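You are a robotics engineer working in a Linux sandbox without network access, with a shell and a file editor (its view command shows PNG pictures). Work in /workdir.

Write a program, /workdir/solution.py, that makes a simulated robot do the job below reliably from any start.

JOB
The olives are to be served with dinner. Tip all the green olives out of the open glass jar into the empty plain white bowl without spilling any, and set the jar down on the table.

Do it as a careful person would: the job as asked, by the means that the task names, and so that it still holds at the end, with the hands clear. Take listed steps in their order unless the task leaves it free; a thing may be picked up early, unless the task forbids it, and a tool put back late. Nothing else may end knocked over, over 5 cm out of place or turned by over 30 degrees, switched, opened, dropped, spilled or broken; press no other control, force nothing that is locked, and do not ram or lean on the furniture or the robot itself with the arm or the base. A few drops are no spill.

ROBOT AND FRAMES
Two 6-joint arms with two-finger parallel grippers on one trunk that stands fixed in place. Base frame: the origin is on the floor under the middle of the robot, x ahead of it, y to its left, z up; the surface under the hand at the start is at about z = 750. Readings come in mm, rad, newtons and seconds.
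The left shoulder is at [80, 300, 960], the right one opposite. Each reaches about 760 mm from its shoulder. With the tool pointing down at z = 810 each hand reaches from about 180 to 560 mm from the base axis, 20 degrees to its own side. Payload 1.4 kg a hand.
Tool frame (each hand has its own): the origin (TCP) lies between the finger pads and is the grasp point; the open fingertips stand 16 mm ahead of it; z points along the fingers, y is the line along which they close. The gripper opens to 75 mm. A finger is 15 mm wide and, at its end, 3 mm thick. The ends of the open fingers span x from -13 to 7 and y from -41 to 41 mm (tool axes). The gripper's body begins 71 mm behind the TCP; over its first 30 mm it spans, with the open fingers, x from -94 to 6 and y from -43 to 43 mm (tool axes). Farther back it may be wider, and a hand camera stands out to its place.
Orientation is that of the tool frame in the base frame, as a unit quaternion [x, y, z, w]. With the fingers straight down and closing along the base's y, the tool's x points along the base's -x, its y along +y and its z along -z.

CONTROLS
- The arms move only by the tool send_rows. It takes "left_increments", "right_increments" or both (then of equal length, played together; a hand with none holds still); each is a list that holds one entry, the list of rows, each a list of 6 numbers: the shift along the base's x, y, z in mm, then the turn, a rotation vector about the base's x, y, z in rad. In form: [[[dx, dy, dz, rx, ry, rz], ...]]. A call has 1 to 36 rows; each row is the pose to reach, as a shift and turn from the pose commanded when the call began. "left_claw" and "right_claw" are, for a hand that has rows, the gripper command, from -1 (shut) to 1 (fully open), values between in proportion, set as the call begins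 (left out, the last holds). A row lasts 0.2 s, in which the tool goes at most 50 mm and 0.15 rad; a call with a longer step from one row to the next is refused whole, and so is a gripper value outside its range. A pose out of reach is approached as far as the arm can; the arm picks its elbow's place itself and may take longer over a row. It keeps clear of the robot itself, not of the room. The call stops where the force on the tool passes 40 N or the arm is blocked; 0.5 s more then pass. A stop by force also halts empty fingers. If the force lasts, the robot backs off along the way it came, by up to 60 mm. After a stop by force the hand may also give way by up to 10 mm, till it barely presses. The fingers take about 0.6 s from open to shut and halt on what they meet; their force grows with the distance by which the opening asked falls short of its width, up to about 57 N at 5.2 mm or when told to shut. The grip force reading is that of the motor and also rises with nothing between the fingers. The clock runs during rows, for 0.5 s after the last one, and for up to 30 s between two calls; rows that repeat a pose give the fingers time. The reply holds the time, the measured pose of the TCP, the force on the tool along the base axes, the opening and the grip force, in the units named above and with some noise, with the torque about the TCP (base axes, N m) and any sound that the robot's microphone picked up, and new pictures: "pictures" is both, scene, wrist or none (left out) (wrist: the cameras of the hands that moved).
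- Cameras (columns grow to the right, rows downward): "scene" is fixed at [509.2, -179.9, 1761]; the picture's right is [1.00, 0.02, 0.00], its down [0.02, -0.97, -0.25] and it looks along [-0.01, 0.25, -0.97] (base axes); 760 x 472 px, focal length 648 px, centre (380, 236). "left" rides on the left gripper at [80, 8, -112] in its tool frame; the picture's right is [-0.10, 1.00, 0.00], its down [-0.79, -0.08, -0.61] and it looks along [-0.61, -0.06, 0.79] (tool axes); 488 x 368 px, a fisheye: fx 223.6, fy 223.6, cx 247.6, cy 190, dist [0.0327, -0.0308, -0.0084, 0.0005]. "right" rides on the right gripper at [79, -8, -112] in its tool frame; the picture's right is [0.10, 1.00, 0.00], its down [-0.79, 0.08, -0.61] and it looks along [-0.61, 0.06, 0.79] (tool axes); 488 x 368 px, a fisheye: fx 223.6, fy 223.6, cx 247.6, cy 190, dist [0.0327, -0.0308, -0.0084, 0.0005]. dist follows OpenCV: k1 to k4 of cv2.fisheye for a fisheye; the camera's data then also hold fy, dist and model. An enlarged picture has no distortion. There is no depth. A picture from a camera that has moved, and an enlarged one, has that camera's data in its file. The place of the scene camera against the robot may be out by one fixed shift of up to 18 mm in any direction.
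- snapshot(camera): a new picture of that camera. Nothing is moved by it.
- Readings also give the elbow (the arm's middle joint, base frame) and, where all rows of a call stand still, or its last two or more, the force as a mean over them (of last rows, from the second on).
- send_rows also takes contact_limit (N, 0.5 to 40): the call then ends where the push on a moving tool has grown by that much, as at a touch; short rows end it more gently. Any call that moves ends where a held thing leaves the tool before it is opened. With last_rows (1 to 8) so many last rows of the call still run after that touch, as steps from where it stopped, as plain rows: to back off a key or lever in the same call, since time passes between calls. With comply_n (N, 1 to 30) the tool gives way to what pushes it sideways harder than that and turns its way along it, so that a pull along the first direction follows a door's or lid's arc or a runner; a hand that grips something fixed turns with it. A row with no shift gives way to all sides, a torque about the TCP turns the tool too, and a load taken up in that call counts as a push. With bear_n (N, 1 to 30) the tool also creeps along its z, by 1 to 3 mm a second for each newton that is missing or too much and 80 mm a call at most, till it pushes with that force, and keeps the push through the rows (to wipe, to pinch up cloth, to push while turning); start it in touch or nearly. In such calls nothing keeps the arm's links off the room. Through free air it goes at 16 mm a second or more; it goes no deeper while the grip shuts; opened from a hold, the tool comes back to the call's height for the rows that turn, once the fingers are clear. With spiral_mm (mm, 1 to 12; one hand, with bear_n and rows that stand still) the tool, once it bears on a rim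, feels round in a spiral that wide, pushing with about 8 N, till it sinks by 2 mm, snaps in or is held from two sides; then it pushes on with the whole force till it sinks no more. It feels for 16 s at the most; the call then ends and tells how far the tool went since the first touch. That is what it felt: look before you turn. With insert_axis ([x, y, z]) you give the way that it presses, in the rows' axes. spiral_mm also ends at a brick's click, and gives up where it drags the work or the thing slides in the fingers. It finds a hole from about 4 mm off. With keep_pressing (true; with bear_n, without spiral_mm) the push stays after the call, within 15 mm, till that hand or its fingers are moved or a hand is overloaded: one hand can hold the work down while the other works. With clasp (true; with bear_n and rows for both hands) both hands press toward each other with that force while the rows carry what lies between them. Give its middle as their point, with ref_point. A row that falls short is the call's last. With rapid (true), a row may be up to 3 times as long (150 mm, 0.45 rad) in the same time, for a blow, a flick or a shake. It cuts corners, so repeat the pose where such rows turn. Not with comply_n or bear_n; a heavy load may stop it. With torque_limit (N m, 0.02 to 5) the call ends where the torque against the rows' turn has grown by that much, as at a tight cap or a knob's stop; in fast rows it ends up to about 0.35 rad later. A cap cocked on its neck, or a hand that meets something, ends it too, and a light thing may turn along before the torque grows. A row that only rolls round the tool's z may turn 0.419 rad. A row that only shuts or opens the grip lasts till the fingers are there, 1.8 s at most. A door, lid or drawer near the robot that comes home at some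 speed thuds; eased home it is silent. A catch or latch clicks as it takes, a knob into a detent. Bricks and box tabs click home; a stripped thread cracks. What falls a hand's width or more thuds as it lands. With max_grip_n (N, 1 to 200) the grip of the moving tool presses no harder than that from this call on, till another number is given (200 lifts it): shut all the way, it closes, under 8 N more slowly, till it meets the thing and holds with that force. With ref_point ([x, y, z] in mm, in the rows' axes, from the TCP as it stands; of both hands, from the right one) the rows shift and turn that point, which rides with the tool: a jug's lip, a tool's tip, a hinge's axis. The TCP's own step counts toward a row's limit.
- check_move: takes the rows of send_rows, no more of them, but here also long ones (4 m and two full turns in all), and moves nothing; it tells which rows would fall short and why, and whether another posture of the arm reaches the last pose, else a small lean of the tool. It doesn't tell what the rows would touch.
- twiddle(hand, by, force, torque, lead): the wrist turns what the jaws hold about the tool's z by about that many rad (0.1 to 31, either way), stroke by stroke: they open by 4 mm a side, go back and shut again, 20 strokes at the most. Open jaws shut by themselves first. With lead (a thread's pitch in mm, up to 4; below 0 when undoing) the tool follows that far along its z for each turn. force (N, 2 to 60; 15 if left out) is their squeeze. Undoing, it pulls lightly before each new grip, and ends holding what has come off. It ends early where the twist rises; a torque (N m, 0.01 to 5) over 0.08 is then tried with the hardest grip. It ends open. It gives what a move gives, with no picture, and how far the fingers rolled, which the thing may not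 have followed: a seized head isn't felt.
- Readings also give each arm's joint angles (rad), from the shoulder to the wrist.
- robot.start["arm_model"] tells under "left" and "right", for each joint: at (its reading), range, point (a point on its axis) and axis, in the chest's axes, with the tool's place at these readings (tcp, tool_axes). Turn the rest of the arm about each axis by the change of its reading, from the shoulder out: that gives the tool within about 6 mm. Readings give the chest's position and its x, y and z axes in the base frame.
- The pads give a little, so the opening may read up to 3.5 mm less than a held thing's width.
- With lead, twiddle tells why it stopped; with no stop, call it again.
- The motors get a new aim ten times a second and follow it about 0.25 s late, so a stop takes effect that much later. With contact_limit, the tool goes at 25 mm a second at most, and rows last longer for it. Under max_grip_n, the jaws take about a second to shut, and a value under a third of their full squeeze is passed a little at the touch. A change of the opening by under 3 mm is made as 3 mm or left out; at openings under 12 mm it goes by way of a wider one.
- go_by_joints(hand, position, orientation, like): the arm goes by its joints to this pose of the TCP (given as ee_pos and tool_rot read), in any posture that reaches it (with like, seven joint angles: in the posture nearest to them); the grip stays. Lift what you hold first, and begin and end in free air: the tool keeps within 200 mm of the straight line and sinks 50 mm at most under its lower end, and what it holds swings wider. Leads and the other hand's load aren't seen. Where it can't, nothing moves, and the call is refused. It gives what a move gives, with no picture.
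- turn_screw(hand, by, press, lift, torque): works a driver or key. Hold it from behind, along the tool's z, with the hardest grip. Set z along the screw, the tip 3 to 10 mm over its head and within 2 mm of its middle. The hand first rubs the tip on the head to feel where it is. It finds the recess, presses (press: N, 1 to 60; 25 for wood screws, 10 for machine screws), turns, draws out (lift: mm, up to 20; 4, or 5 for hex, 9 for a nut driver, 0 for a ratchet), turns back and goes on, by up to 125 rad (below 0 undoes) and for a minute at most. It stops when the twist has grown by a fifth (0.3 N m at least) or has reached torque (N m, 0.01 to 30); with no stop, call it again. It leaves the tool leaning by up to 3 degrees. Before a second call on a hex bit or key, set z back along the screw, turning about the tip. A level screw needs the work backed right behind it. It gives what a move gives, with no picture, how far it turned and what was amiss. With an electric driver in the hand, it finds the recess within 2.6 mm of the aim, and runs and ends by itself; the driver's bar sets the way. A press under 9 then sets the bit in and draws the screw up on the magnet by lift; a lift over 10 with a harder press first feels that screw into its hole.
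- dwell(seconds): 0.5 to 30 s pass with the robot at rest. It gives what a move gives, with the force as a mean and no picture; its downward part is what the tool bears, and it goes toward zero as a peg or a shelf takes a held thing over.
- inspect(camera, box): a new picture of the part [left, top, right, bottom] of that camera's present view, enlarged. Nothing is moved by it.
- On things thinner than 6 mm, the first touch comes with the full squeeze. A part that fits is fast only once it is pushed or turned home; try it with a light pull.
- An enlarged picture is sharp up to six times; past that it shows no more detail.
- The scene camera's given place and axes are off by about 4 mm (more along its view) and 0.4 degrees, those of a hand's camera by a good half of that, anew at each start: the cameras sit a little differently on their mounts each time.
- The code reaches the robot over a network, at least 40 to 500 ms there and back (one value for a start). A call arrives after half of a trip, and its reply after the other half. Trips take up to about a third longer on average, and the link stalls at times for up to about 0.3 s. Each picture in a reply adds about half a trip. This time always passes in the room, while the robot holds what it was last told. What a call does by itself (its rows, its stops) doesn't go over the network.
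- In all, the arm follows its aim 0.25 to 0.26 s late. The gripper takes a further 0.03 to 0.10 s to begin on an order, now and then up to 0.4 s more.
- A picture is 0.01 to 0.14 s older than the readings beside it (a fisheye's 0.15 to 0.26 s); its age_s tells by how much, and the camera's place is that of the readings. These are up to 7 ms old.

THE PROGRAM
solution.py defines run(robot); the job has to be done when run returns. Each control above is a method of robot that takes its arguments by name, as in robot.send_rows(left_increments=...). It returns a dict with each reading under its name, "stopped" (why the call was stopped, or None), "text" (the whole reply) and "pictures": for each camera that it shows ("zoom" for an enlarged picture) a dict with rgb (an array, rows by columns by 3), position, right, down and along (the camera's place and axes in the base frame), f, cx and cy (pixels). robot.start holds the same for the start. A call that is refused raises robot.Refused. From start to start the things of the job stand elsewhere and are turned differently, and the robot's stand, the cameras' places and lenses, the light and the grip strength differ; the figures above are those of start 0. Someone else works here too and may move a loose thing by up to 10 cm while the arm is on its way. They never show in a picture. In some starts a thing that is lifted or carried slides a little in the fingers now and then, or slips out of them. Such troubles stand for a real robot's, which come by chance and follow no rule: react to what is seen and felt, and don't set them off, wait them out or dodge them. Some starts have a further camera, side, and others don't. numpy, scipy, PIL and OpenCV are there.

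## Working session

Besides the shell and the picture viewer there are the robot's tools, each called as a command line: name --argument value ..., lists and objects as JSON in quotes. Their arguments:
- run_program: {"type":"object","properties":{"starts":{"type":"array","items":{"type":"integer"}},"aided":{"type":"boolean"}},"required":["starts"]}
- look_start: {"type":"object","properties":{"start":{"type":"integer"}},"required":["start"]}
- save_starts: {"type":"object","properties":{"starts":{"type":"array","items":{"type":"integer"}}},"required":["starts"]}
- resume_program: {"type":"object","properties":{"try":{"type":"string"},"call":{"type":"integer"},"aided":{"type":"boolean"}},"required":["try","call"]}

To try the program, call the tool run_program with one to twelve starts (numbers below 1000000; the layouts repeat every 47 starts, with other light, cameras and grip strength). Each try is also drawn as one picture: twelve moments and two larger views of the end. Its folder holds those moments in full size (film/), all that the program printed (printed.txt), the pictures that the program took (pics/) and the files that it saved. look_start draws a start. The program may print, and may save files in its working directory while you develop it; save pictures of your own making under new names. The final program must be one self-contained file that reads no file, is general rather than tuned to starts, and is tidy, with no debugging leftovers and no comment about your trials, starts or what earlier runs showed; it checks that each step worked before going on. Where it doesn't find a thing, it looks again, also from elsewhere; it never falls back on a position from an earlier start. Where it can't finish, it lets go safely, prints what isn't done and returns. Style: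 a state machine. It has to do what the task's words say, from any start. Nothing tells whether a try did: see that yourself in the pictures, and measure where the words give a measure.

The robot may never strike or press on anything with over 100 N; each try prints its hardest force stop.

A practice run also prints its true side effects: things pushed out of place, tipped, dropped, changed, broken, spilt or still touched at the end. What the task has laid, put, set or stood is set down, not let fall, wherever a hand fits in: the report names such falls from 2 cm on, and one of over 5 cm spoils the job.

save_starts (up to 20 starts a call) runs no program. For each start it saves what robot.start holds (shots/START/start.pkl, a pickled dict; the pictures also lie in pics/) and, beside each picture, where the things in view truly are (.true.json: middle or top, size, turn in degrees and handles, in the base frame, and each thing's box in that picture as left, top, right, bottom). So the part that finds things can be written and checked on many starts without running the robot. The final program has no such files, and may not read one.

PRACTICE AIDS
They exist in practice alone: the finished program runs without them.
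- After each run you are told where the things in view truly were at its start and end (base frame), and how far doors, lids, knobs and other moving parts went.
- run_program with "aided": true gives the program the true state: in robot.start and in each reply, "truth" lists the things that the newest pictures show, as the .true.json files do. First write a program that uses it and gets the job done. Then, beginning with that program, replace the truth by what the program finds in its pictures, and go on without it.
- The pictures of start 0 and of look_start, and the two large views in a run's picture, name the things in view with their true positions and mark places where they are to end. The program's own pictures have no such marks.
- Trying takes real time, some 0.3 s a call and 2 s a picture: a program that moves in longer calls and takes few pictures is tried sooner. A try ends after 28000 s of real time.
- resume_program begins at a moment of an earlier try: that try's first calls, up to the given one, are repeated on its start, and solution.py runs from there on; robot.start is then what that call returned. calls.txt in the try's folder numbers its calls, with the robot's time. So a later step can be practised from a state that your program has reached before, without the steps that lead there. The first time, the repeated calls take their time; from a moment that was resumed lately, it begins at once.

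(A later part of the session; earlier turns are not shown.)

```bash
cd /workdir; cat src/70_job.py
```

```text
# ---------------------------------------------------------------- the job

class Job:
    """A state machine: each state is a method that returns the next one."""
    MOST_VISITS = 14

    def __init__(self, robot):
        self.robot = robot
        self.hands = [Hand(robot, "left"), Hand(robot, "right")]
        self.hand = self.pourer = self.hands[0]
        self.jar = self.bowl = self.lid = self.spot = None  # places on the table
        self.grip = self.seen = None                        # the grip in use and the jar as that hand saw it
        self.taken = self.held = None                       # the jar in the tool's axes, when gripped and now
        self.rim = self.style = None                        # the bowl as the pouring hand sees it
        self.mouth_taken = None                             # how the gripped jar's mouth looked before the lift
        self.marks = {}                                     # where each fixed camera last saw the bowl
        self.aloft, self.regrips = False, 0
        self.begun = self.poured = self.served = self.standing = False

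    def run(self):
        state, visits = self.prepare, Counter()
        while state:
            visits[state] += 1
            if visits[state] > self.MOST_VISITS:
                print(f"Giving up: too many attempts to {state.__name__}.")
                state = self.give_up
            try:
                state = state()
            except (Halted, self.robot.Refused) as trouble:
                print(f"Trouble in '{state.__name__}': {trouble}")
                state = self.recover

    # ---- looking

    def layout(self):
        return self.jar, self.bowl, self.lid

    def fixed_views(self):
        for camera in ("scene", "side"):
            if camera in self.robot.start["pictures"]:
                yield View(self.robot.snapshot(camera=camera)["pictures"][camera])

    def all_views(self):
        yield from self.fixed_views()
        for hand in self.hands:
            for inward in (0.4, 0.8):
                hand.move(np.array([-hand.outward * inward, 350, TABLE + 300, 75 * DEGREE, 0, 0]))
                yield hand.look()
            hand.park()

    def glance(self):
        """Notes where the lid is now, and tells whether a fixed camera sees the bowl elsewhere than it did last."""
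        moved = False
        for camera, view in enumerate(reversed(list(self.fixed_views()))):
            colours = view.colours()
            bowl, lid = find_bowl(view, colours, places_near(self.bowl, 140)), find_lid(view, colours)
            if bowl.quality > 0.5:
                moved |= apart(bowl.place, self.marks.get(camera, bowl.place)) > 12
                self.marks[camera] = bowl.place
            if lid.quality > 0.5:
                self.lid = lid.place
        return moved

    def locate(self, guess, reach):
        """The jar's mouth as the working hand sees it, or None."""
        if self.grip is not POURING_GRIP:
            seen = fit_jar(self.hand.look(guess.place - 45 * UP, 70 + reach), guess.place, reach)
            return seen if seen.quality > 0.17 else None
        view, mouth = self.hand.look(guess.place, 45 + 1.5 * reach), guess.place
        if reach > 26:
            mouth = at_height(find_jar(view, view.colours(), places_near(mouth, reach + 10)).place, mouth[2])
        rough = fit_mouth(view, mouth, [guess.axis], min(reach, 26), min(2 * reach, 24))
        seen = fit_mouth(view, rough.place, [guess.axis, *unit(guess.axis + 0.1 * spokes(6, guess.axis))], 5, 12)
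        return seen if seen.quality > 0.42 else None

    def follow(self, reach):
        self.seen = self.locate(self.seen, reach)
        if not self.seen:
            raise Halted("the jar is no longer in front of the fingers")

    def check_hold(self):
        """Notes how the jar lies in the fingers now; tells how far it has slid and pivoted since it was gripped."""
        hand, jar = self.hand, self.hand.in_base(self.mouth_taken)
        view, hinge = hand.look(jar.place, 57), hand.pose()[1][:, 1]
        seen = fit_slide(view, jar)
        if seen.quality < 0.8 * jar.quality:
            axes = [turn(pivot * hinge) @ jar.axis for pivot in np.arange(-12, 70, 6) * DEGREE]
            pivoted = fit_mouth(view, jar.place, axes, 10, 4)
            seen = better(seen, pivoted._replace(quality=pivoted.quality - 0.05), jar._replace(quality=0.24))
        slide = (jar.place - seen.place) @ jar.axis
        pivot = np.arctan2(np.cross(jar.axis, seen.axis) @ hinge, jar.axis @ seen.axis)
        self.held = Sighting(seen.quality, self.taken.place - slide * self.taken.axis,
                             turn_about(1, pivot) @ self.taken.axis)
        hand.load_point = self.held.place - JAR_CENTRE * self.held.axis
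        return slide, pivot

    # ---- states

    def prepare(self):
        for hand in self.hands:
            fingers = fit_fingers(hand.look(hand.pose()[0], 70), *hand.pose())
            if fingers.quality > 0.25:
                hand.camera_error = fingers.place
            hand.park()
            hand.regain_command()
        return self.survey

    def survey(self):
        jar = Sighting(0.0, None)
        bowl = Sighting(0.55 * self.begun, self.bowl)
        lid = Sighting(0.46 * (self.lid is not None), self.lid)
        places = TABLE_PLACES[apart(TABLE_PLACES, self.bowl) > 100] if self.begun else TABLE_PLACES
        for view in self.all_views():
            colours = view.colours()
            jar = better(jar, find_jar(view, colours, places))
            bowl, lid = better(bowl, find_bowl(view, colours)), better(lid, find_lid(view, colours))
            if min(jar.quality, bowl.quality, lid.quality) > 0.45:
                break
        self.park(*self.hands)
        if jar.quality < 0.27 or bowl.quality < 0.4:
            print("The jar or the bowl is not in sight; looking again.")
            return self.survey
        self.jar, self.bowl, self.lid = jar.place, bowl.place, lid.place if lid.quality > 0.35 else None
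        self.glance()
        return self.plan

    def plan(self):
        def trouble(hand):
            style = choose_style(hand.arm, self.bowl)
            return style.penalty + (0 if ready(hand) else 3 + 0.01 * free_spot(hand.arm, *self.layout())[1])

        def ready(hand):
            return (can_grip(hand.arm, POURING_GRIP, self.jar, 5)
                    and room_for_hand(hand.arm, POURING_GRIP, self.jar, self.bowl) > 15)

        self.pourer = min(self.hands, key=trouble)
        if trouble(self.pourer) > OUT_OF_REACH + 15:
            print("The bowl is out of reach.")
            return self.give_up
        if ready(self.pourer):
            self.hand, self.grip = self.pourer, POURING_GRIP
            return self.approach if self.poured else self.sight_bowl
        for hand in sorted(self.hands, key=lambda hand: apart(self.jar, hand.arm.base)):
            for grip in FETCHING_GRIPS:
                if can_grip(hand.arm, grip, self.jar, -20 if grip is FETCHING_GRIPS[-1] else 8) \
                        and room_for_hand(hand.arm, grip, self.jar, self.bowl) > 0:
                    self.hand, self.grip = hand, grip
                    return self.approach
        print("The jar is out of reach.")
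        return self.give_up

    def sight_bowl(self):
        """The arm's readings are off by its posture, so the empty hand sights the bowl from the pouring posture."""
        hand, arm = self.hand, self.hand.arm
        self.park(self.other_hand())
        self.style = choose_style(arm, self.bowl)
        rim = self.bowl + BOWL_HEIGHT * UP
        wrist = DEGREE * np.array([self.style.nods[0], self.style.swing, self.style.nods[0] - 104])
        hand.fingers(-1)
        for ahead, height in ((75, 160), (50, 185)):
            lookout = arm.within(arm.placing([-20, 0, ahead], rim + height * UP, wrist))
            hand.move(hand.aloft(hand.posture()), hand.aloft(lookout), lookout)
            seen = fit_bowl(hand.look(rim, 105), rim)
            if seen.quality > 0.47:
                break
        place, heading = hand.pose()[0], hand.posture()[HEADING]
        hand.fingers(1)
        if seen.quality <= 0.47:
            print("The bowl is not where it was; looking again.")
            return self.withdraw
        self.rim = Sighting(seen.quality, place + turn_between(seen.axis, UP) @ (seen.place - place) + UNREAD_SAG * UP,
                            seen.axis @ turn_about(2, heading))
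        return self.approach

    def approach(self):
        hand, arm, grip = self.hand, self.hand.arm, self.grip
        self.park(self.other_hand())
        guess = Sighting(0.0, self.jar + (JAR_HEIGHT + 6) * UP)
        ahead = unit(UP - grip.jar.axis[2] * grip.jar.axis)
        hover = arm.within(arm.placing(grip.jar.place + 80 * ahead - 55 * grip.jar.axis, guess.place, grip.wrist))
        hand.move(hand.aloft(hand.posture()), hand.aloft(hover), hover)
        self.seen = self.locate(guess, 40)
        if self.seen and self.poured:
            self.standing = True
            return self.verify
        if not self.seen or self.glance():
            print(f"The {'bowl' if self.seen else 'jar'} is not where it was; looking again.")
            return self.withdraw
        foot = at_height(self.seen.place, TABLE)
        if can_grip(arm, grip, foot, -3) and room_for_hand(arm, grip, foot, self.bowl) > 0:
            return self.descend
        self.jar = foot
        return self.plan

    def descend(self):
        hand, grip = self.hand, self.grip
        for above, tolerance, reach in ((32, 4, 14), (9, 3, 8)):
            hand.settle(raised(holding(hand.arm, grip, grip.jar, self.seen), above), tolerance)
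            self.follow(reach)
        hand.settle(holding(hand.arm, grip, grip.jar, self.seen), 3)
        self.regrips = 0
        return self.grasp

    def grasp(self):
        hand, grip = self.hand, self.grip
        for tries_left in range(6, -1, -1):
            self.follow(8)
            miss = hand.in_tool(self.seen).place - grip.jar.place
            if np.all(np.abs(miss) < grip.tolerance) or not tries_left:
                break
            if np.abs(miss).max() > 5:
                hand.settle(holding(hand.arm, grip, grip.jar, self.seen), 3)
            else:
                hand.nudge(hand.pose()[1] @ miss)
        if np.any(np.abs(miss) > 2 * grip.tolerance):
            raise Halted("the fingers do not get round the neck")
        hand.fingers(-1)
        if not hand.holds():
            raise Halted("the fingers have not closed on the neck")
        self.taken = self.held = hand.in_tool(self.seen)._replace(place=grip.jar.place + miss * [1, 0, 1])
        hand.load_point = self.held.place - JAR_CENTRE * self.held.axis
        self.spot = at_height(self.seen.place, TABLE)
        if grip is not POURING_GRIP:
            return self.grip_higher if hand.gap() > NECK_GAP + 0.6 * self.regrips else self.fetch
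        return self.seat if hand.gap() > SEATED_GAP + 0.2 * self.regrips else self.lift

    def grip_higher(self):
        """The fingers lie on the jar's shoulder, off which they would slip."""
        self.hand.fingers(1)
        jar = self.grip.jar
        self.grip = self.grip._replace(jar=jar._replace(place=jar.place - 2.5 * jar.axis))
        self.regrips += 1
        return self.grasp

    def seat(self):
        """The neck is not quite round and pivots if held across its wider parts. Rocking the hand turns it home."""
        hand = self.hand
        here, pads = hand.posture(), self.held._replace(place=self.held.place - 6 * self.held.axis)
        rock = [hand.arm.placing(pads.place, hand.in_base(pads).place, here[NOD:] + [0, angle, 0])
                for angle in DEGREE * np.array([12, 24, 24, 12, 0])]
        for _ in range(6):
            hand.move(*rock, spin=0.08)
            if hand.gap() < SEATED_GAP - 0.1:
                break
        hand.fingers(1)
        self.regrips += 1
        self.follow(24)
        return self.grasp

    def fetch(self):
        hand = self.hand
        spot, _ = free_spot(self.pourer.arm, *self.layout())
        places, height = way_along_table(self.jar, spot, self.bowl, self.lid)
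        # The hand and the fixed cameras disagree a little about where things are.
        places = places + np.clip(self.spot - self.jar, -25, 25)
        way = [hand.arm.within(raised(self.standing_at(place), height)) for place in places]
        hand.move(hand.arm.within(raised(hand.posture(), height)), *way, speed=20, load=JAR_WEIGHT)
        self.spot = places[-1]
        return self.set_down

    def lift(self):
        hand = self.hand
        jar = hand.in_base(self.held)
        self.mouth_taken = hand.in_tool(fit_mouth(hand.look(jar.place, 57), jar.place, [jar.axis], 6, 4))
        hand.move(raised(hand.posture(), 18), speed=10, load=JAR_WEIGHT)
        if self.glance():
            print("The bowl has been moved; sighting it anew.")
            return self.set_down
        slide, pivot = self.check_hold()
        if slide > 2.5 or abs(pivot) > 12 * DEGREE:
            print("The jar has slid in the fingers; taking it anew.")
            return self.set_down
        return self.pour

    def pour(self):
        """The neck is short and the hold weakest while the jar is level, so that part is gone through briskly."""
        hand = self.hand
        self.begun = self.aloft = True
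        tipping = [self.tilted(tilt) for tilt in np.linspace(POUR_START, EMPTY_TILT, 4)]
        hand.move(*sweep_between(hand.arm, self.held, self.rim, hand.posture(), tipping[0]), *tipping,
                  speed=80, spin=[spin for *_, spin in SWEEP] + [0.16, 0.037, 0.037, 0.037],
                  shed=np.r_[np.zeros(len(SWEEP) + 1), 0.2, 0.65, 1] * np.clip(hand.load - EMPTY_WEIGHT, 0, 2))
        return self.shake_out

    def shake_out(self):
        hand = self.hand
        hand.move(self.tilted(POUR_END), spin=0.04)
        upturned = wrist_pose(hand.posture()[NOD:])[1]
        shaking = [self.tilted(EMPTY_TILT), self.tilted(POUR_END)] * 3
        hand.move(*shaking, self.tilted(EMPTY_TILT), self.tilted(RESTING_TILT), spin=0.1)
        self.check_hold()
        self.poured = angle_between(upturned @ self.held.axis, self.rim.axis) > EMPTY_TILT
        if not self.poured:
            print("The jar did not tip far enough; taking it anew.")
        return self.bring_back

    def bring_back(self):
        hand = self.hand
        self.glance()
        if self.lid is not None and apart(self.lid, self.spot) < LID_RADIUS + JAR_RADIUS + 5:
            self.spot, _ = free_spot(hand.arm, *self.layout())
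        tilted, upright = self.tilted(POUR_START), raised(self.standing_at(self.spot), 45)
        sweep = sweep_between(hand.arm, self.held, self.rim, upright, tilted)[::-1]
        hand.move(tilted, *sweep, upright, raised(upright, -23), speed=[80] * (len(sweep) + 2) + [6],
                  spin=[0.36] * (len(sweep) + 1) + [0.15, 0.15])
        self.aloft = False
        return self.set_down

    def set_down(self):
        hand = self.hand
        if self.grip is POURING_GRIP:
            self.check_hold()
        hand.move(raised(self.standing_at(self.spot), 12), raised(self.standing_at(self.spot), -6), speed=5, spin=0.04)
        for _ in range(4):
            before = hand.posture()
            hand.move(before, load=0.0)
            if before[HEIGHT] - hand.posture()[HEIGHT] < 1.5:
                break
        return self.let_go

    def let_go(self):
        hand = self.hand
        jar = self.seen._replace(place=at_height(hand.in_base(self.held).place, self.seen.place[2]))
        hand.fingers(1)
        hand.move(hand.arm.within(raised(hand.posture(), 45)), speed=8)
        self.standing = self.poured and self.locate(jar, 26) is not None
        return self.verify if self.standing else self.withdraw

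    def withdraw(self):
        self.park(*self.hands)
        return self.survey

    def verify(self):
        self.park(*self.hands)
        self.served = any(find_heap(view, view.colours(), places_near(self.bowl, 40)).quality > 0.3
                          for view in self.all_views())
        return self.finish

    def recover(self):
        hand = self.hand
        if hand.load:
            if not self.aloft:
                self.spot = at_height(hand.in_base(self.held).place, TABLE)
            return self.bring_back if self.aloft else self.set_down
        if hand.gap() > 1:
            hand.fingers(1)
        hand.move(hand.aloft(hand.posture()), speed=12)
        hand.fingers(1)
        for hand in self.hands:
            hand.park()
            hand.regain_command()
        self.aloft = False
        return self.survey

    def give_up(self):
        for step in (self.bring_back, self.set_down, self.set_down):
            try:
                if self.hand.load and (self.aloft or step != self.bring_back):
                    step()
            except (Halted, self.robot.Refused) as trouble:
                print(f"Trouble while putting the jar back: {trouble}")
        return self.finish

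    def finish(self):
        for hand in self.hands:
            try:
                if hand.gap() < 73:
                    hand.fingers(1)
                hand.load = 0.0
                hand.park()
            except (Halted, self.robot.Refused) as trouble:
                print(f"The {hand.side} hand is not parked: {trouble}")
        if not (self.poured and self.served):
            print("Not done: the olives are not all known to be in the bowl.")
        elif not self.standing:
            print("Not done: the jar is not seen standing on the table.")
        else:
            print("Done: the olives are in the bowl and the jar stands on the table.")

    # ---- hands and postures

    def other_hand(self):
        return self.hands[self.hand is self.hands[0]]

    @staticmethod
    def park(*hands):
        for hand in hands:
            hand.park()

    def standing_at(self, spot):
        jar = self.seen._replace(place=at_height(spot, self.seen.place[2]))
        return holding(self.hand.arm, self.grip, self.held, jar)

    def tilted(self, tilt):
        return self.hand.arm.within(pouring(self.hand.arm, self.held, self.rim, self.style, tilt))


def run(robot):
    Job(robot).run()
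```

```bash
cd /workdir; cat dev/lg.sh; ls runs/049_start121; cut -c1-210 runs/049_start121/log.txt 2>/dev/null | head -150
```

```text
#!/bin/bash
# lg.sh RUN [from-pattern] : compact log
cut -c1-250 /workdir/runs/$1/log.txt | sed 's/\.0,/,/g; s/\.0\]/]/g; s/  */ /g; s/\[ /[/g; s/ \]/]/g; s/ from guess \[[^]]*\]//; s/ \[0\. 0\.\]//; s/ [0-9.]*s J/ J/; s/ low [0-9.]*//; s/ 750\.\]/]/g' | if [ -z "$B" ]; then sed 's/ B\[.*//'; else cat; fi | sed -n "/${2:-.}/,\$p"
calls.txt
film
film.png
fits.txt
log.txt
pics
printed.txt
solution.py
== prepare #0 left jar None bowl None lid None  
   #1 fit_fingers q 0.73 [ 0.6 -0.7 -2.9] [0. 0.]  0.1s J[685.0, 198.0, 816.0] tilt 0 low 750.0 B[591.0, 0.0, 784.0]
   #2 move t 4.0 n 15 [ 345.9  500.5 1007.8] err [10.8  7.8 -2.2] wr [87.2 -0.3 -0. ] sag 0.033 W 0.0 gap 75.0 J[685.0, 198.0, 816.0] tilt 0 low 750.0 B[591.0, 0.0, 784.0]
   #4 fit_fingers q 0.72 [-1.   0.3  1.7] [0. 0.]  0.1s J[685.0, 198.0, 816.0] tilt 0 low 750.0 B[591.0, 0.0, 784.0]
   #5 move t 9.1 n 15 [ 335.9 -493.  1010. ] err [ 0.8 -0.3  0. ] wr [89.  -0.   0.6] sag 0.008 W 0.0 gap 75.0 J[685.0, 198.0, 816.0] tilt 0 low 750.0 B[591.0, 0.0, 784.0]
== survey #6 left jar None bowl None lid None  
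   #7 find_jar q 0.82 [692. 186. 750.] [0. 0.]  0.1s J[685.0, 198.0, 816.0] tilt 0 low 750.0 B[591.0, 0.0, 784.0]
   #7 find_bowl q 0.92 [590.  -8. 750.] [0. 0.]  0.1s J[685.0, 198.0, 816.0] tilt 0 low 750.0 B[591.0, 0.0, 784.0]
   #7 find_lid q 0.84 [548. 244. 750.] [0. 0.]  0.0s J[685.0, 198.0, 816.0] tilt 0 low 750.0 B[591.0, 0.0, 784.0]
   #8 find_bowl q 0.91 [588.  -8. 750.] [0. 0.]  0.0s J[685.0, 198.0, 816.0] tilt 0 low 750.0 B[591.0, 0.0, 784.0]
   #8 find_lid q 0.85 [548. 244. 750.] [0. 0.]  0.0s J[685.0, 198.0, 816.0] tilt 0 low 750.0 B[591.0, 0.0, 784.0]
== plan #8 left jar [692. 186. 750.] bowl [590.  -8. 750.] lid [548. 244. 750.]  
== approach #8 left jar [692. 186. 750.] bowl [590.  -8. 750.] lid [548. 244. 750.]  [30.  0.  0.]
   #9 move t 16.1 n 22 [621.3 198.8 932.8] err [ 0.3 -0.   1.2] wr [30.2  0.4 -0.6] sag 0.011 W 0.0 gap 75.0 J[685.0, 198.0, 816.0] tilt 0 low 750.0 B[591.0, 0.0, 784.0]
   #10 fit_jar q 0.44 [685.7 192.2 905.8] [-4.5 -1.9] off [-2.2  4.3 82.4] lean [-1.4 -4.3  2.5] from guess [-6.3  6.2 16.8] 1.8s J[685.0, 198.0, 816.0] tilt 0 low 750.0 B[591.0, 0.0, 784.0]
   #11 find_bowl q 0.92 [590.  -8. 750.] [0. 0.]  0.0s J[685.0, 198.0, 816.0] tilt 0 low 750.0 B[591.0, 0.0, 784.0]
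   #11 find_lid q 0.31 [542. 226. 750.] [0. 0.]  0.1s J[685.0, 198.0, 816.0] tilt 0 low 750.0 B[591.0, 0.0, 784.0]
== descend #11 left jar [692. 186. 750.] bowl [590.  -8. 750.] lid [548. 244. 750.]  
   #12 move t 21.8 n 12 [693.7 191.5 925.8] err [-0.6  0.5 -0.1] wr [26.  -0.2  2.8] sag 0.014 W 0.0 gap 75.0 J[685.0, 198.0, 816.0] tilt 0 low 750.0 B[591.0, 0.0, 784.0]
   #13 fit_jar q 0.37 [684.8 200.2 900.4] [-5.4 -3.1] off [34.5  5.7 14.9] lean [-0.8 -0.8  1.5] from guess [-0.9  8.  -5.4] 1.2s J[685.0, 198.0, 816.0] tilt 0 low 750.0 B[591.0, 0.0, 784.0]
   #14 move t 25.5 n 7 [693.7 201.1 899.3] err [0.1 1.8 1.6] wr [25.3  0.2  4.6] sag 0.012 W 0.0 gap 75.0 J[685.0, 198.0, 816.0] tilt 0 low 750.0 B[591.0, 0.0, 784.0]
   #15 fit_jar q 0.39 [682.8 201.7 900.6] [-5.5 -1.5] off [10.2 -1.4  2.7] lean [ 0.8 -0.5 -1.5] from guess [-2.   1.4  0.1] 1.1s J[685.0, 198.0, 816.0] tilt 0 low 750.0 B[591.0, 0.0, 784.0]
   #16 move t 28.8 n 6 [691.4 200.5 888.9] err [-0.3 -0.1  0. ] wr [24.9 -0.2  2.6] sag 0.011 W 0.0 gap 75.0 J[685.0, 198.0, 816.0] tilt 0 low 750.0 B[591.0, 0.0, 784.0]
== grasp #16 left jar [692. 186. 750.] bowl [590.  -8. 750.] lid [548. 244. 750.]  
   #17 fit_jar q 0.43 [678.3 200.  900.5] [-8.4 -2. ] off [ 1.6 -2.4 -3.6] lean [-0.7 -2.8  1.1] from guess [-4.5 -1.7 -0. ] 1.0s J[685.0, 198.0, 816.0] tilt 0 low 750.0 B[591.0, 0.0, 784.0]
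   #18 fingers -1 63.8 51.9 [693.1 199.9 891.1] J[686.0, 199.0, 817.0] tilt 1 low 750.0 B[591.0, 0.0, 784.0]
== fetch #18 left jar [692. 186. 750.] bowl [590.  -8. 750.] lid [548. 244. 750.]  
   #20 move t 41.9 n 3 [ 474.6 -196.3  954. ] err [ -7.9  10.6 -24.1] wr [33.6  0.2  7.8] sag 0.166 W 6.5 gap 63.6 J[469.0, -165.0, 879.0] tilt 12 low 805.0 B[591.0, 0.0, 784.0]
== recover #20 left jar [692. 186. 750.] bowl [590.  -8. 750.] lid [548. 244. 750.]  
== set_down #20 left jar [692. 186. 750.] bowl [590.  -8. 750.] lid [548. 244. 750.]  
   #21 move t 46.4 n 19 [ 480.1 -203.9  897.1] err [ 4.8 -6.7 15. ] wr [26.2  0.   7.8] sag 0.124 W 5.0 gap 63.6 J[479.0, -179.0, 819.0] tilt 6 low 748.0 B[591.0, 0.0, 784.0]
   #22 move t 48.9 n 9 [ 479.8 -204.6  894.5] err [-0.2 -0.7 -2.5] wr [26.8 -0.1  7.7] sag 0.011 W 0.0 gap 63.6 J[480.0, -179.0, 819.0] tilt 6 low 748.0 B[591.0, 0.0, 784.0]
   #23 move t 50.6 n 5 [ 480.6 -205.6  894.5] err [ 0.9 -1.4  1.3] wr [26.7 -0.1  7.7] sag 0.012 W 0.0 gap 63.6 J[480.0, -180.0, 820.0] tilt 7 low 748.0 B[591.0, 0.0, 784.0]
== let_go #23 left jar [692. 186. 750.] bowl [590.  -8. 750.] lid [548. 244. 750.]  
   #24 fingers 1 74.6 0.7 [ 481.1 -203.2  885.6] J[480.0, -172.0, 816.0] tilt 0 low 750.0 B[591.0, 0.0, 784.0]
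   #25 move t 55.2 n 10 [ 478.4 -199.6  898.4] err [ -3.    3.6 -32.4] wr [31.2  0.1  7.8] sag 0.076 W 0.0 gap 74.6 J[480.0, -172.0, 816.0] tilt 0 low 750.0 B[591.0, 0.0, 784.0]
== withdraw #25 left jar [692. 186. 750.] bowl [590.  -8. 750.] lid [548. 244. 750.]  
   #26 move t 63.0 n 35 [335.4 495.4 981.5] err [  0.3   2.7 -28.5] wr [92.6 -0.7  0.5] sag 0.064 W 0.0 gap 74.6 J[480.0, -172.0, 816.0] tilt 0 low 750.0 B[591.0, 0.0, 784.0]
== survey #26 left jar [692. 186. 750.] bowl [590.  -8. 750.] lid [548. 244. 750.]  
   #27 find_jar q 0.33 [ 482. -182.  750.] [0. 0.]  0.1s J[480.0, -172.0, 816.0] tilt 0 low 750.0 B[591.0, 0.0, 784.0]
   #27 find_bowl q 0.91 [590.  -8. 750.] [0. 0.]  0.1s J[480.0, -172.0, 816.0] tilt 0 low 750.0 B[591.0, 0.0, 784.0]
   #27 find_lid q 0.85 [548. 244. 750.] [0. 0.]  0.0s J[480.0, -172.0, 816.0] tilt 0 low 750.0 B[591.0, 0.0, 784.0]
   #28 move t 67.6 n 17 [ 400.   156.6 1025.5] err [ -0.4   0.6 -24.5] wr [77.2 -0.4 -0.6] sag 0.070 W 0.0 gap 74.6 J[480.0, -172.0, 816.0] tilt 0 low 750.0 B[591.0, 0.0, 784.0]
   #29 find_jar q 0.93 [ 478. -246.  750.] [0. 0.]  0.1s J[480.0, -172.0, 816.0] tilt 0 low 750.0 B[591.0, 0.0, 784.0]
   #29 find_bowl q 0.32 [864. -96. 750.] [0. 0.]  0.1s J[480.0, -172.0, 816.0] tilt 0 low 750.0 B[591.0, 0.0, 784.0]
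   #29 find_lid q 0.89 [578. 210. 750.] [0. 0.]  0.1s J[480.0, -172.0, 816.0] tilt 0 low 750.0 B[591.0, 0.0, 784.0]
   #30 move t 72.2 n 17 [335.2 498.3 982.4] err [  0.1   5.6 -27.6] wr [92.3  0.   1.1] sag 0.049 W 0.0 gap 74.6 J[480.0, -172.0, 816.0] tilt 0 low 750.0 B[591.0, 0.0, 784.0]
   #31 find_bowl q 0.92 [590.  -8. 750.] [0. 0.]  0.0s J[480.0, -172.0, 816.0] tilt 0 low 750.0 B[591.0, 0.0, 784.0]
   #31 find_lid q 0.84 [548. 244. 750.] [0. 0.]  0.0s J[480.0, -172.0, 816.0] tilt 0 low 750.0 B[591.0, 0.0, 784.0]
== plan #31 left jar [ 478. -246.  750.] bowl [590.  -8. 750.] lid [548. 244. 750.]  
== sight_bowl #31 right jar [ 478. -246.  750.] bowl [590.  -8. 750.] lid [548. 244. 750.]  
   #32 move t 74.7 n 6 [333.4 495.2 983.2] err [ -1.7   2.5 -26.8] wr [92.4 -0.1  0.3] sag 0.062 W 0.0 gap 74.6 J[480.0, -172.0, 816.0] tilt 0 low 750.0 B[591.0, 0.0, 784.0]
   #33 fingers -1 0.0 40.2 [ 336.1 -493.6 1011.1] J[480.0, -172.0, 816.0] tilt 0 low 750.0 B[591.0, 0.0, 784.0]
   #34 move t 84.3 n 33 [511.2  -4.7 983.3] err [-1.4  0.5  0.5] wr [  -0.8  -67.8 -104.9] sag 0.021 W 0.0 gap 0.0 J[480.0, -172.0, 816.0] tilt 0 low 750.0 B[591.0, 0.0, 784.0]
   #35 fit_bowl q 0.60 [594.3  -5.7 804.3] [2.7 4.2]  1.3s J[480.0, -172.0, 816.0] tilt 0 low 750.0 B[591.0, 0.0, 784.0]
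   #36 fingers 1 75.0 0.1 [510.3  -6.2 978.7] J[480.0, -172.0, 816.0] tilt 0 low 750.0 B[591.0, 0.0, 784.0]
== approach #36 right jar [ 478. -246.  750.] bowl [590.  -8. 750.] lid [548. 244. 750.]  [ 84. -75. -96.]
   #37 move t 90.1 n 6 [334.4 496.1 982.2] err [ -0.7   3.4 -27.8] wr [92.4 -0.2  0.3] sag 0.059 W 0.0 gap 74.6 J[480.0, -172.0, 816.0] tilt 0 low 750.0 B[591.0, 0.0, 784.0]
   #38 move t 94.8 n 20 [ 413.2 -188.2  942.1] err [-0.8 -1.8 -2.7] wr [ 82.5 -74.6 -96.7] sag 0.026 W 0.0 gap 75.0 J[480.0, -172.0, 816.0] tilt 0 low 750.0 B[591.0, 0.0, 784.0]
   #39 find_jar q 0.30 [ 490. -200.  750.] [0. 0.]  0.0s J[480.0, -172.0, 816.0] tilt 0 low 750.0 B[591.0, 0.0, 784.0]
   #39 fit_mouth q 0.48 [ 484.  -172.4  879.9] [1.9 3.1] off [-51.3 -58.7  49. ] lean [-1.2  1.2 -4.4] from guess [-6.  27.6 -9.1] 1.9s J[480.0, -172.0, 816.0] tilt 0 low 750.0 B[591.0, 0.0, 784.0]
   #39 fit_mouth q 0.49 [ 483.8 -171.7  880.3] [1.9 4.4] off [-51.1 -59.   48.3] lean [-1.4  2.1 -5.4] from guess [-0.3  0.6  0.4] 1.3s J[480.0, -172.0, 816.0] tilt 0 low 750.0 B[591.0, 0.0, 784.0]
   #40 find_bowl q 0.93 [590.  -8. 750.] [0. 0.]  0.0s J[480.0, -172.0, 816.0] tilt 0 low 750.0 B[591.0, 0.0, 784.0]
   #40 find_lid q 0.85 [548. 244. 750.] [0. 0.]  0.0s J[480.0, -172.0, 816.0] tilt 0 low 750.0 B[591.0, 0.0, 784.0]
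== descend #40 right jar [ 478. -246.  750.] bowl [590.  -8. 750.] lid [548. 244. 750.]  
   #41 move t 101.9 n 12 [ 478.6 -166.4  910.7] err [-0.1 -0.1 -2.2] wr [  82.7  -76.4 -102.4] sag 0.021 W 0.0 gap 75.0 J[480.0, -172.0, 816.0] tilt 0 low 750.0 B[591.0, 0.0, 784.0]
   #42 fit_mouth q 0.81 [ 487.3 -168.5  883. ] [1.9 6.5] off [-25.8  -7.2   6.2] lean [-0.3  2.  -0.9] from guess [3.5 3.2 2.7] 1.4s J[480.0, -172.0, 816.0] tilt 0 low 750.0 B[591.0, 0.0, 784.0]
   #42 fit_mouth q 0.81 [ 487.2 -168.5  883.1] [1.9 6.5] off [-25.7  -7.2   6.1] lean [-0.3  1.9 -1. ] from guess [-0.   0.1  0.1] 1.3s J[480.0, -172.0, 816.0] tilt 0 low 750.0 B[591.0, 0.0, 784.0]
   #43 move t 106.9 n 6 [ 483.  -162.6  891.6] err [ 0.8  0.4 -0.9] wr [  81.3  -77.9 -103.8] sag 0.021 W 0.0 gap 75.0 J[480.0, -172.0, 816.0] tilt 0 low 750.0 B[591.0, 0.0, 784.0]
   #44 fit_mouth q 0.83 [ 488.1 -166.5  883.4] [2.2 5.2] off [-7.7 -1.7  0.5] lean [-0.1 -0.6 -0.3] from guess [0.9 1.9 0.3] 1.0s J[480.0, -172.0, 816.0] tilt 0 low 750.0 B[591.0, 0.0, 784.0]
   #44 fit_mouth q 0.83 [ 488.1 -166.5  883.5] [2.3 5.1] off [-7.6 -1.7  0.4] lean [-0.1 -0.8 -0.4] from guess [-0.   0.1  0.1] 1.2s J[480.0, -172.0, 816.0] tilt 0 low 750.0 B[591.0, 0.0, 784.0]
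   #45 move t 111.1 n 5 [ 482.6 -160.3  883.1] err [-0.4  0.7 -1. ] wr [  83.2  -77.1 -102.2] sag 0.010 W 0.0 gap 75.0 J[480.0, -172.0, 816.0] tilt 0 low 750.0 B[591.0, 0.0, 784.0]
== grasp #45 right jar [ 478. -246.  750.] bowl [590.  -8. 750.] lid [548. 244. 750.]  
   #46 fit_mouth q 0.83 [ 487.9 -163.9  883.8] [2.7 5. ] off [ 1.  -1.3 -1.5] lean [-0.1 -0.3 -0.4] from guess [-0.2  2.6  0.3] 1.1s J[480.0, -172.0, 816.0] tilt 0 low 750.0 B[591.0, 0.0, 784.0]
   #46 fit_mouth q 0.83 [ 487.9 -163.9  883.8] [2.7 5. ] off [ 1.1 -1.3 -1.5] lean [-0.1 -0.3 -0.3] from guess [-0.  0.  0.] 1.2s J[480.0, -172.0, 816.0] tilt 0 low 750.0 B[591.0, 0.0, 784.0]
   #47 fingers -1 64.8 51.6 [ 483.2 -160.3  883.8] J[480.0, -172.0, 817.0] tilt 0 low 750.0 B[591.0, 0.0, 784.0]
== seat #47 right jar [ 478. -246.  750.] bowl [590.  -8. 750.] lid [548. 244. 750.]  
   #48 move t 119.4 n 15 [ 483.1 -159.2  883.9] err [-0.1  1.1  0.1] wr [  81.1  -76.8 -104.7] sag 0.024 W 0.0 gap 63.1 J[482.0, -173.0, 817.0] tilt 0 low 750.0 B[591.0, 0.0, 784.0]
   #49 fingers 1 75.0 0.0 [ 484.2 -158.   882.7] J[482.0, -173.0, 816.0] tilt 0 low 750.0 B[591.0, 0.0, 784.0]
   #50 fit_mouth q 0.80 [ 490.3 -165.   884.2] [2.6 4.3] off [2.4 0.6 1.3] lean [-0.2 -0.6 -0.7] from guess [ 2.4 -1.2  0.4] 1.8s J[482.0, -173.0, 816.0] tilt 0 low 750.0 B[591.0, 0.0, 784.0]
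   #50 fit_mouth q 0.80 [ 490.3 -165.   884.1] [2.5 4.4] off [2.3 0.6 1.4] lean [-0.2 -0.5 -0.7] from guess [ 0.  -0.  -0.1] 1.1s J[482.0, -173.0, 816.0] tilt 0 low 750.0 B[591.0, 0.0, 784.0]
== grasp #50 right jar [ 478. -246.  750.] bowl [590.  -8. 750.] lid [548. 244. 750.]  
   #51 fit_mouth q 0.84 [ 490.4 -164.9  884.1] [2.4 4.5] off [2.3 0.5 1.3] lean [-0.2 -0.4 -0.7] from guess [0.  0.2 0. ] 1.0s J[482.0, -173.0, 816.0] tilt 0 low 750.0 B[591.0, 0.0, 784.0]
   #51 fit_mouth q 0.84 [ 490.4 -165.   884. ] [2.4 4.6] off [2.3 0.5 1.4] lean [-0.2 -0.3 -0.7] from guess [ 0.  -0.1 -0.1] 1.0s J[482.0, -173.0, 816.0] tilt 0 low 750.0 B[591.0, 0.0, 784.0]
   #52 move t 128.5 n 5 [ 486.  -158.5  883.8] err [ 1.3  1.3 -0.6] wr [  79.1  -77.3 -103.2] sag 0.019 W 0.0 gap 75.0 J[482.0, -173.0, 816.0] tilt 0 low 750.0 B[591.0, 0.0, 784.0]
   #53 fit_mouth q 0.79 [ 491.2 -167.2  883.9] [2.3 4.6] off [1.  2.3 2.2] lean [-0.7 -0.8 -2.7] from guess [ 0.7 -2.2 -0.1] 1.2s J[482.0, -173.0, 816.0] tilt 0 low 750.0 B[591.0, 0.0, 784.0]
   #53 fit_mouth q 0.79 [ 491.2 -167.2  883.9] [2.3 4.6] off [1.  2.2 2.2] lean [-0.7 -0.8 -2.7] from guess [ 0. -0. -0.] 1.2s J[482.0, -173.0, 816.0] tilt 0 low 750.0 B[591.0, 0.0, 784.0]
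   #54 move t 132.9 n 5 [ 486.6 -162.9  883.2] err [ 0.2 -0.8 -1.2] wr [  79.   -77.6 -103.8] sag 0.018 W 0.0 gap 75.0 J[482.0, -173.0, 816.0] tilt 0 low 750.0 B[591.0, 0.0, 784.0]
   #55 fit_mouth q 0.84 [ 491.  -166.9  883.9] [2.7 4.7] off [ 0.8 -0.4 -1.8] lean [-0.7 -1.3 -2.5] from guess [-0.2  0.3 -0. ] 1.1s J[482.0, -173.0, 816.0] tilt 0 low 750.0 B[591.0, 0.0, 784.0]
   #55 fit_mouth q 0.84 [ 491.  -166.9  883.8] [2.7 4.7] off [ 0.7 -0.4 -1.7] lean [-0.7 -1.3 -2.5] from guess [ 0.  -0.  -0.1] 1.4s J[482.0, -173.0, 816.0] tilt 0 low 750.0 B[591.0, 0.0, 784.0]
   #56 fingers -1 63.2 51.9 [ 486.1 -163.2  885. ] J[483.0, -173.0, 817.0] tilt 0 low 750.0 B[591.0, 0.0, 784.0]
== lift #56 right jar [ 478. -246.  750.] bowl [590.  -8. 750.] lid [548. 244. 750.]  
   #57 fit_mouth q 0.66 [ 491.2 -167.7  883.8] [1.8 4.3] off [-0.9 -0.7 -0.6] lean [-0.2 -1.3 -0.8] from guess [ 1.  -0.2 -1.8] 1.1s J[483.0, -173.0, 817.0] tilt 0 low 750.0 B[591.0, 0.0, 784.0]
   #58 move t 142.3 n 12 [ 484.7 -164.1  908.7] err [-1.6 -0.6  5.8] wr [  78.4  -78.9 -105.2] sag 0.109 W 5.4 gap 63.1 J[480.0, -176.0, 840.0] tilt 1 low 773.0 B[591.0, 0.0, 784.0]
   #59 find_bowl q 0.94 [590.  -8. 750.] [0. 0.]  0.0s J[480.0, -176.0, 840.0] tilt 1 low 773.0 B[591.0, 0.0, 784.0]
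   #59 find_lid q 0.85 [548. 244. 750.] [0. 0.]  0.0s J[480.0, -176.0, 840.0] tilt 1 low 773.0 B[591.0, 0.0, 784.0]
   #60 fit_slide q 0.65 [ 489.8 -168.6  907.8] [1.3 4.8] SLIDE -0.2 0.0s J[481.0, -176.0, 840.0] tilt 1 low 773.0 B[591.0, 0.0, 784.0]
== pour #60 right jar [ 478. -246.  750.] bowl [590.  -8. 750.] lid [548. 244. 750.] Style(swing=-68, nods=(0, -10), penalty=2) 
   AIM true-mine (out, left, up) [5.3 1.  6. ] tilt mine 145 true 146 rim-true [13.2 -3.1 -3.3]
   #61 move t 150.0 n 31 [595.6   8.7 877.8] err [0.2 0.8 3.4] wr [-10.6 -68.1 -46.9] sag 0.104 W 4.4 gap 63.1 J[616.0, 32.0, 941.0] tilt 146 low 852.0 B[591.0, 0.0, 784.0]
== shake_out #61 right jar [ 478. -246.  750.] bowl [590.  -8. 750.] lid [548. 244. 750.]  
   AIM true-mine (out, left, up) [5.5 1.3 6.2] tilt mine 162 true 163 rim-true [13.3 -3.  -3.3]
   #62 move t 153.2 n 12 [594.1   7.3 878.4] err [-0.2 -0.4 -2.7] wr [-10.7 -68.4 -29.4] sag 0.100 W 4.8 gap 63.1 J[607.0, 15.0, 950.0] tilt 163 low 870.0 B[591.0, 0.0, 784.0]
   AIM true-mine (out, left, up) [ 4.8 -0.6  2.4] tilt mine 116 true 116 rim-true [13.2 -3.2 -3.3]
   #63 move t 160.3 n 32 [611.1  26.9 888.1] err [ 1.1 -1.1  6.9] wr [ -4.3 -68.  -71.5] sag 0.108 W 3.9 gap 63.1 J[643.0, 68.0, 922.0] tilt 116 low 840.0 B[591.0, 0.0, 784.0]
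   #64 fit_slide q 0.58 [616.9  23.9 886.6] [-31.3 -43.2] SLIDE -1.0 0.1s J[643.0, 68.0, 922.0] tilt 116 low 840.0 B[591.0, 0.0, 784.0]
== bring_back #64 right jar [ 478. -246.  750.] bowl [590.  -8. 750.] lid [548. 244. 750.]  
   #65 find_bowl q 0.15 [ 594. -128.  750.] [0. 0.]  0.0s J[643.0, 68.0, 922.0] tilt 116 low 840.0 B[591.0, 0.0, 784.0]
   #65 find_lid q 0.85 [548. 244. 750.] [0. 0.]  0.0s J[643.0, 68.0, 922.0] tilt 116 low 840.0 B[591.0, 0.0, 784.0]
   MOVED cereal bowl [591.0, 0.0, 784.0] [509.0, -139.0, 784.0] in send_rows 66 164.8
   AIM true-mine (out, left, up) [158.   55.1  -6.8] tilt mine 7 true 8 rim-true [165.9  51.2  -3.3]
   #66 move t 164.8 n 15 [ 490.3 -158.7  929. ] err [ 3.3  3.9 24.9] wr [  75.6  -81.6 -102. ] sag 0.086 W 1.0 gap 63.1 J[494.0, -165.0, 861.0] tilt 8 low 788.0 B[509.0, -139.0, 784.0]
== set_down #66 right jar [ 478. -246.  750.] bowl [590.  -8. 750.] lid [548. 244. 750.]  
   #67 fit_slide q 0.46 [ 495.9 -163.   927.1] [-4.8  2.9] SLIDE 1.2 0.0s J[494.0, -165.0, 861.0] tilt 8 low 788.0 B[509.0, -139.0, 784.0]
   #67 fit_mouth q 0.58 [ 495.1 -162.8  928.5] [-3.7  0.7] off [-0.7 -0.8 -1.1] lean [-0.  -3.7 -0.1] from guess [-0.3  0.4  0.2] 1.7s J[494.0, -165.0, 861.0] tilt 8 low 788.0 B[509.0, -139.0, 784.0]
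   #68 move t 170.6 n 15 [ 488.4 -153.   918.4] err [ 1.4  9.6 41.8] wr [ 76.4 -87.1 -99.4] sag 0.167 W 1.0 gap 63.1 J[499.0, -162.0, 854.0] tilt 12 low 779.0 B[509.0, -139.0, 784.0]
   #69 move t 172.6 n 7 [ 486.5 -152.1  921.3] err [-2.1  1.4  2.9] wr [  73.1  -88.3 -101.5] sag 0.059 W 0.0 gap 63.1 J[498.0, -163.0, 856.0] tilt 13 low 781.0 B[509.0, -139.0, 784.0]
== let_go #69 right jar [ 478. -246.  750.] bowl [590.  -8. 750.] lid [548. 244. 750.]  
   #70 fingers 1 75.0 0.0 [ 487.6 -153.4  918.9] J[492.0, -159.0, 856.0] tilt 18 low 778.0 B[509.0, -139.0, 784.0]
   #71 move t 177.3 n 10 [ 487.9 -155.2  961.3] err [ 0.3 -1.3 -2.5] wr [  70.1  -87.2 -105.5] sag 0.020 W 0.0 gap 75.0 J[490.0, -160.0, 856.0] tilt 20 low 776.0 B[509.0, -139.0, 784.0]
   #72 fit_mouth q 0.28 [ 500.6 -185.1  891.9] [-1.   2.3] off [-68.   15.5  26.5] lean [-1.3 -9.8 -5. ] from guess [ 10.5 -28.6   8.2] 2.0s J[490.0, -160.0, 856.0] tilt 20 low 776.0 B[509.0, -139.0, 784.0]
   #72 fit_mouth q 0.36 [ 496.1 -180.2  897.4] [-2.   2.8] off [-62.8  15.3  19.6] lean [-1.2 -8.8 -4.5] from guess [-4.5  4.9  5.5] 1.3s J[490.0, -160.0, 856.0] tilt 20 low 776.0 B[509.0, -139.0, 784.0]
== withdraw #72 right jar [ 478. -246.  750.] bowl [590.  -8. 750.] lid [548. 244. 750.]  
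   #73 move t 182.8 n 6 [333.9 494.9 982.7] err [ -1.2   2.2 -27.3] wr [92.4 -0.3  0.2] sag 0.062 W 0.0 gap 74.6 J[489.0, -161.0, 856.0] tilt 21 low 775.0 B[509.0, -139.0, 784.0]
   #74 move t 190.3 n 34 [ 337.8 -494.1 1008.7] err [ 2.7 -1.4 -1.3] wr [89.  -0.4  0.4] sag 0.018 W 0.0 gap 75.0 J[488.0, -162.0, 855.0] tilt 22 low 774.0 B[509.0, -139.0, 784.0]
== survey #74 right jar [ 478. -246.  750.] bowl [590.  -8. 750.] lid [548. 244. 750.]  
   #75 find_jar q 0.77 [ 482. -178.  750.] [0. 0.]  0.0s J[488.0, -162.0, 855.0] tilt 22 low 774.0 B[509.0, -139.0, 784.0]
   #75 find_bowl q 0.29 [896. 146. 750.] [0. 0.]  0.1s J[488.0, -162.0, 855.0] tilt 22 low 774.0 B[509.0, -139.0, 784.0]
   #75 find_lid q 0.85 [548. 244. 750.] [0. 0.]  0.0s J[488.0, -162.0, 855.0] tilt 22 low 774.0 B[509.0, -139.0, 784.0]
   #76 move t 192.7 n 6 [335.3 496.8 980.8] err [  0.2   4.1 -29.2] wr [92.7 -0.3  0.2] sag 0.068 W 0.0 gap 74.6 J[488.0, -162.0, 855.0] tilt 22 low 774.0 B[509.0, -139.0, 784.0]
   #77 find_bowl q 0.17 [ 648. -114.  750.] [0. 0.]  0.0s J[488.0, -162.0, 855.0] tilt 22 low 774.0 B[509.0, -139.0, 784.0]
   #77 find_lid q 0.85 [548. 244. 750.] [0. 0.]  0.0s J[488.0, -162.0, 855.0] tilt 22 low 774.0 B[509.0, -139.0, 784.0]
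== plan #77 right jar [ 482. -178.  750.] bowl [590.  -8. 750.] lid [548. 244. 750.]  
== approach #77 right jar [ 482. -178.  750.] bowl [590.  -8. 750.] lid [548. 244. 750.]  [ 84. -75. -96.]
   #78 move t 195.1 n 6 [334.7 495.9 981.9] err [ -0.4   3.2 -28.1] wr [92.8 -0.3  0.2] sag 0.066 W 0.0 gap 74.6 J[488.0, -162.0, 855.0] tilt 22 low 774.0 B[509.0, -139.0, 784.0]
   #79 move t 203.1 n 36 [ 411.7 -125.8  941.4] err [ 0.4  0.8 -3.4] wr [ 82.5 -74.3 -97.6] sag 0.025 W 0.0 gap 75.0 J[487.0, -163.0, 855.0] tilt 22 low 773.0 B[509.0, -139.0, 784.0]
   #80 find_jar q 0.90 [ 532. -198.  750.] [0. 0.]  0.0s J[487.0, -163.0, 855.0] tilt 22 low 773.0 B[509.0, -139.0, 784.0]
   #80 fit_mouth q 0.34 [ 510.  -185.4  899.6] [ 1.  -4.9] off [-10.7  -8.7 114.3] lean [ 0.8 -3.1  3.1] from guess [-22.   12.6  10.6] 1.9s J[487.0, -163.0, 855.0] tilt 22 low 773.0 B[509.0, -139.0, 784.0]
   #80 fit_mouth q 0.41 [ 508.7 -185.2  900.8] [ 0.6 -6.3] off [ -9.9  -8.1 112.7] lean [ 1.2 -3.6  4.3] from guess [-1.4  0.2  1.2] 1.1s J[487.0, -163.0, 855.0] tilt 22 low 773.0 B[509.0, -139.0, 784.0]
== withdraw #80 right jar [ 482. -178.  750.] bowl [590.  -8. 750.] lid [548. 244. 750.]  
   #81 move t 208.3 n 6 [334.8 495.9 983. ] err [ -0.3   3.2 -27. ] wr [92.4 -0.3  0.2] sag 0.062 W 0.0 gap 74.6 J[487.0, -163.0, 855.0] tilt 22 low 773.0 B[509.0, -139.0, 784.0]
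   #82 move t 216.2 n 36 [ 338.7 -494.9 1008.1] err [ 3.6 -2.2 -1.9] wr [89.  -0.6  0.6] sag 0.019 W 0.0 gap 75.0 J[487.0, -164.0, 855.0] tilt 23 low 772.0 B[509.0, -139.0, 784.0]
== survey #82 right jar [ 482. -178.  750.] bowl [590.  -8. 750.] lid [548. 244. 750.]  
   #83 find_jar q 0.78 [ 478. -180.  750.] [0. 0.]  0.1s J[487.0, -164.0, 855.0] tilt 23 low 772.0 B[509.0, -139.0, 784.0]
   #83 find_bowl q 0.28 [896. 146. 750.] [0. 0.]  0.1s J[487.0, -164.0, 855.0] tilt 23 low 772.0 B[509.0, -139.0, 784.0]
   #83 find_lid q 0.85 [548. 244. 750.] [0. 0.]  0.0s J[487.0, -164.0, 855.0] tilt 23 low 772.0 B[509.0, -139.0, 784.0]
   #84 move t 218.6 n 6 [334.2 495.8 982.4] err [ -0.9   3.1 -27.6] wr [92.5 -0.3  0.2] sag 0.066 W 0.0 gap 74.6 J[487.0, -164.0, 855.0] tilt 23 low 772.0 B[509.0, -139.0, 784.0]
   #85 find_bowl q 0.17 [ 648. -114.  750.] [0. 0.]  0.0s J[487.0, -164.0, 855.0] tilt 23 low 772.0 B[509.0, -139.0, 784.0]
   #85 find_lid q 0.85 [548. 244. 750.] [0. 0.]  0.0s J[487.0, -164.0, 855.0] tilt 23 low 772.0 B[509.0, -139.0, 784.0]
== plan #85 right jar [ 478. -180.  750.] bowl [590.  -8. 750.] lid [548. 244. 750.]  
```

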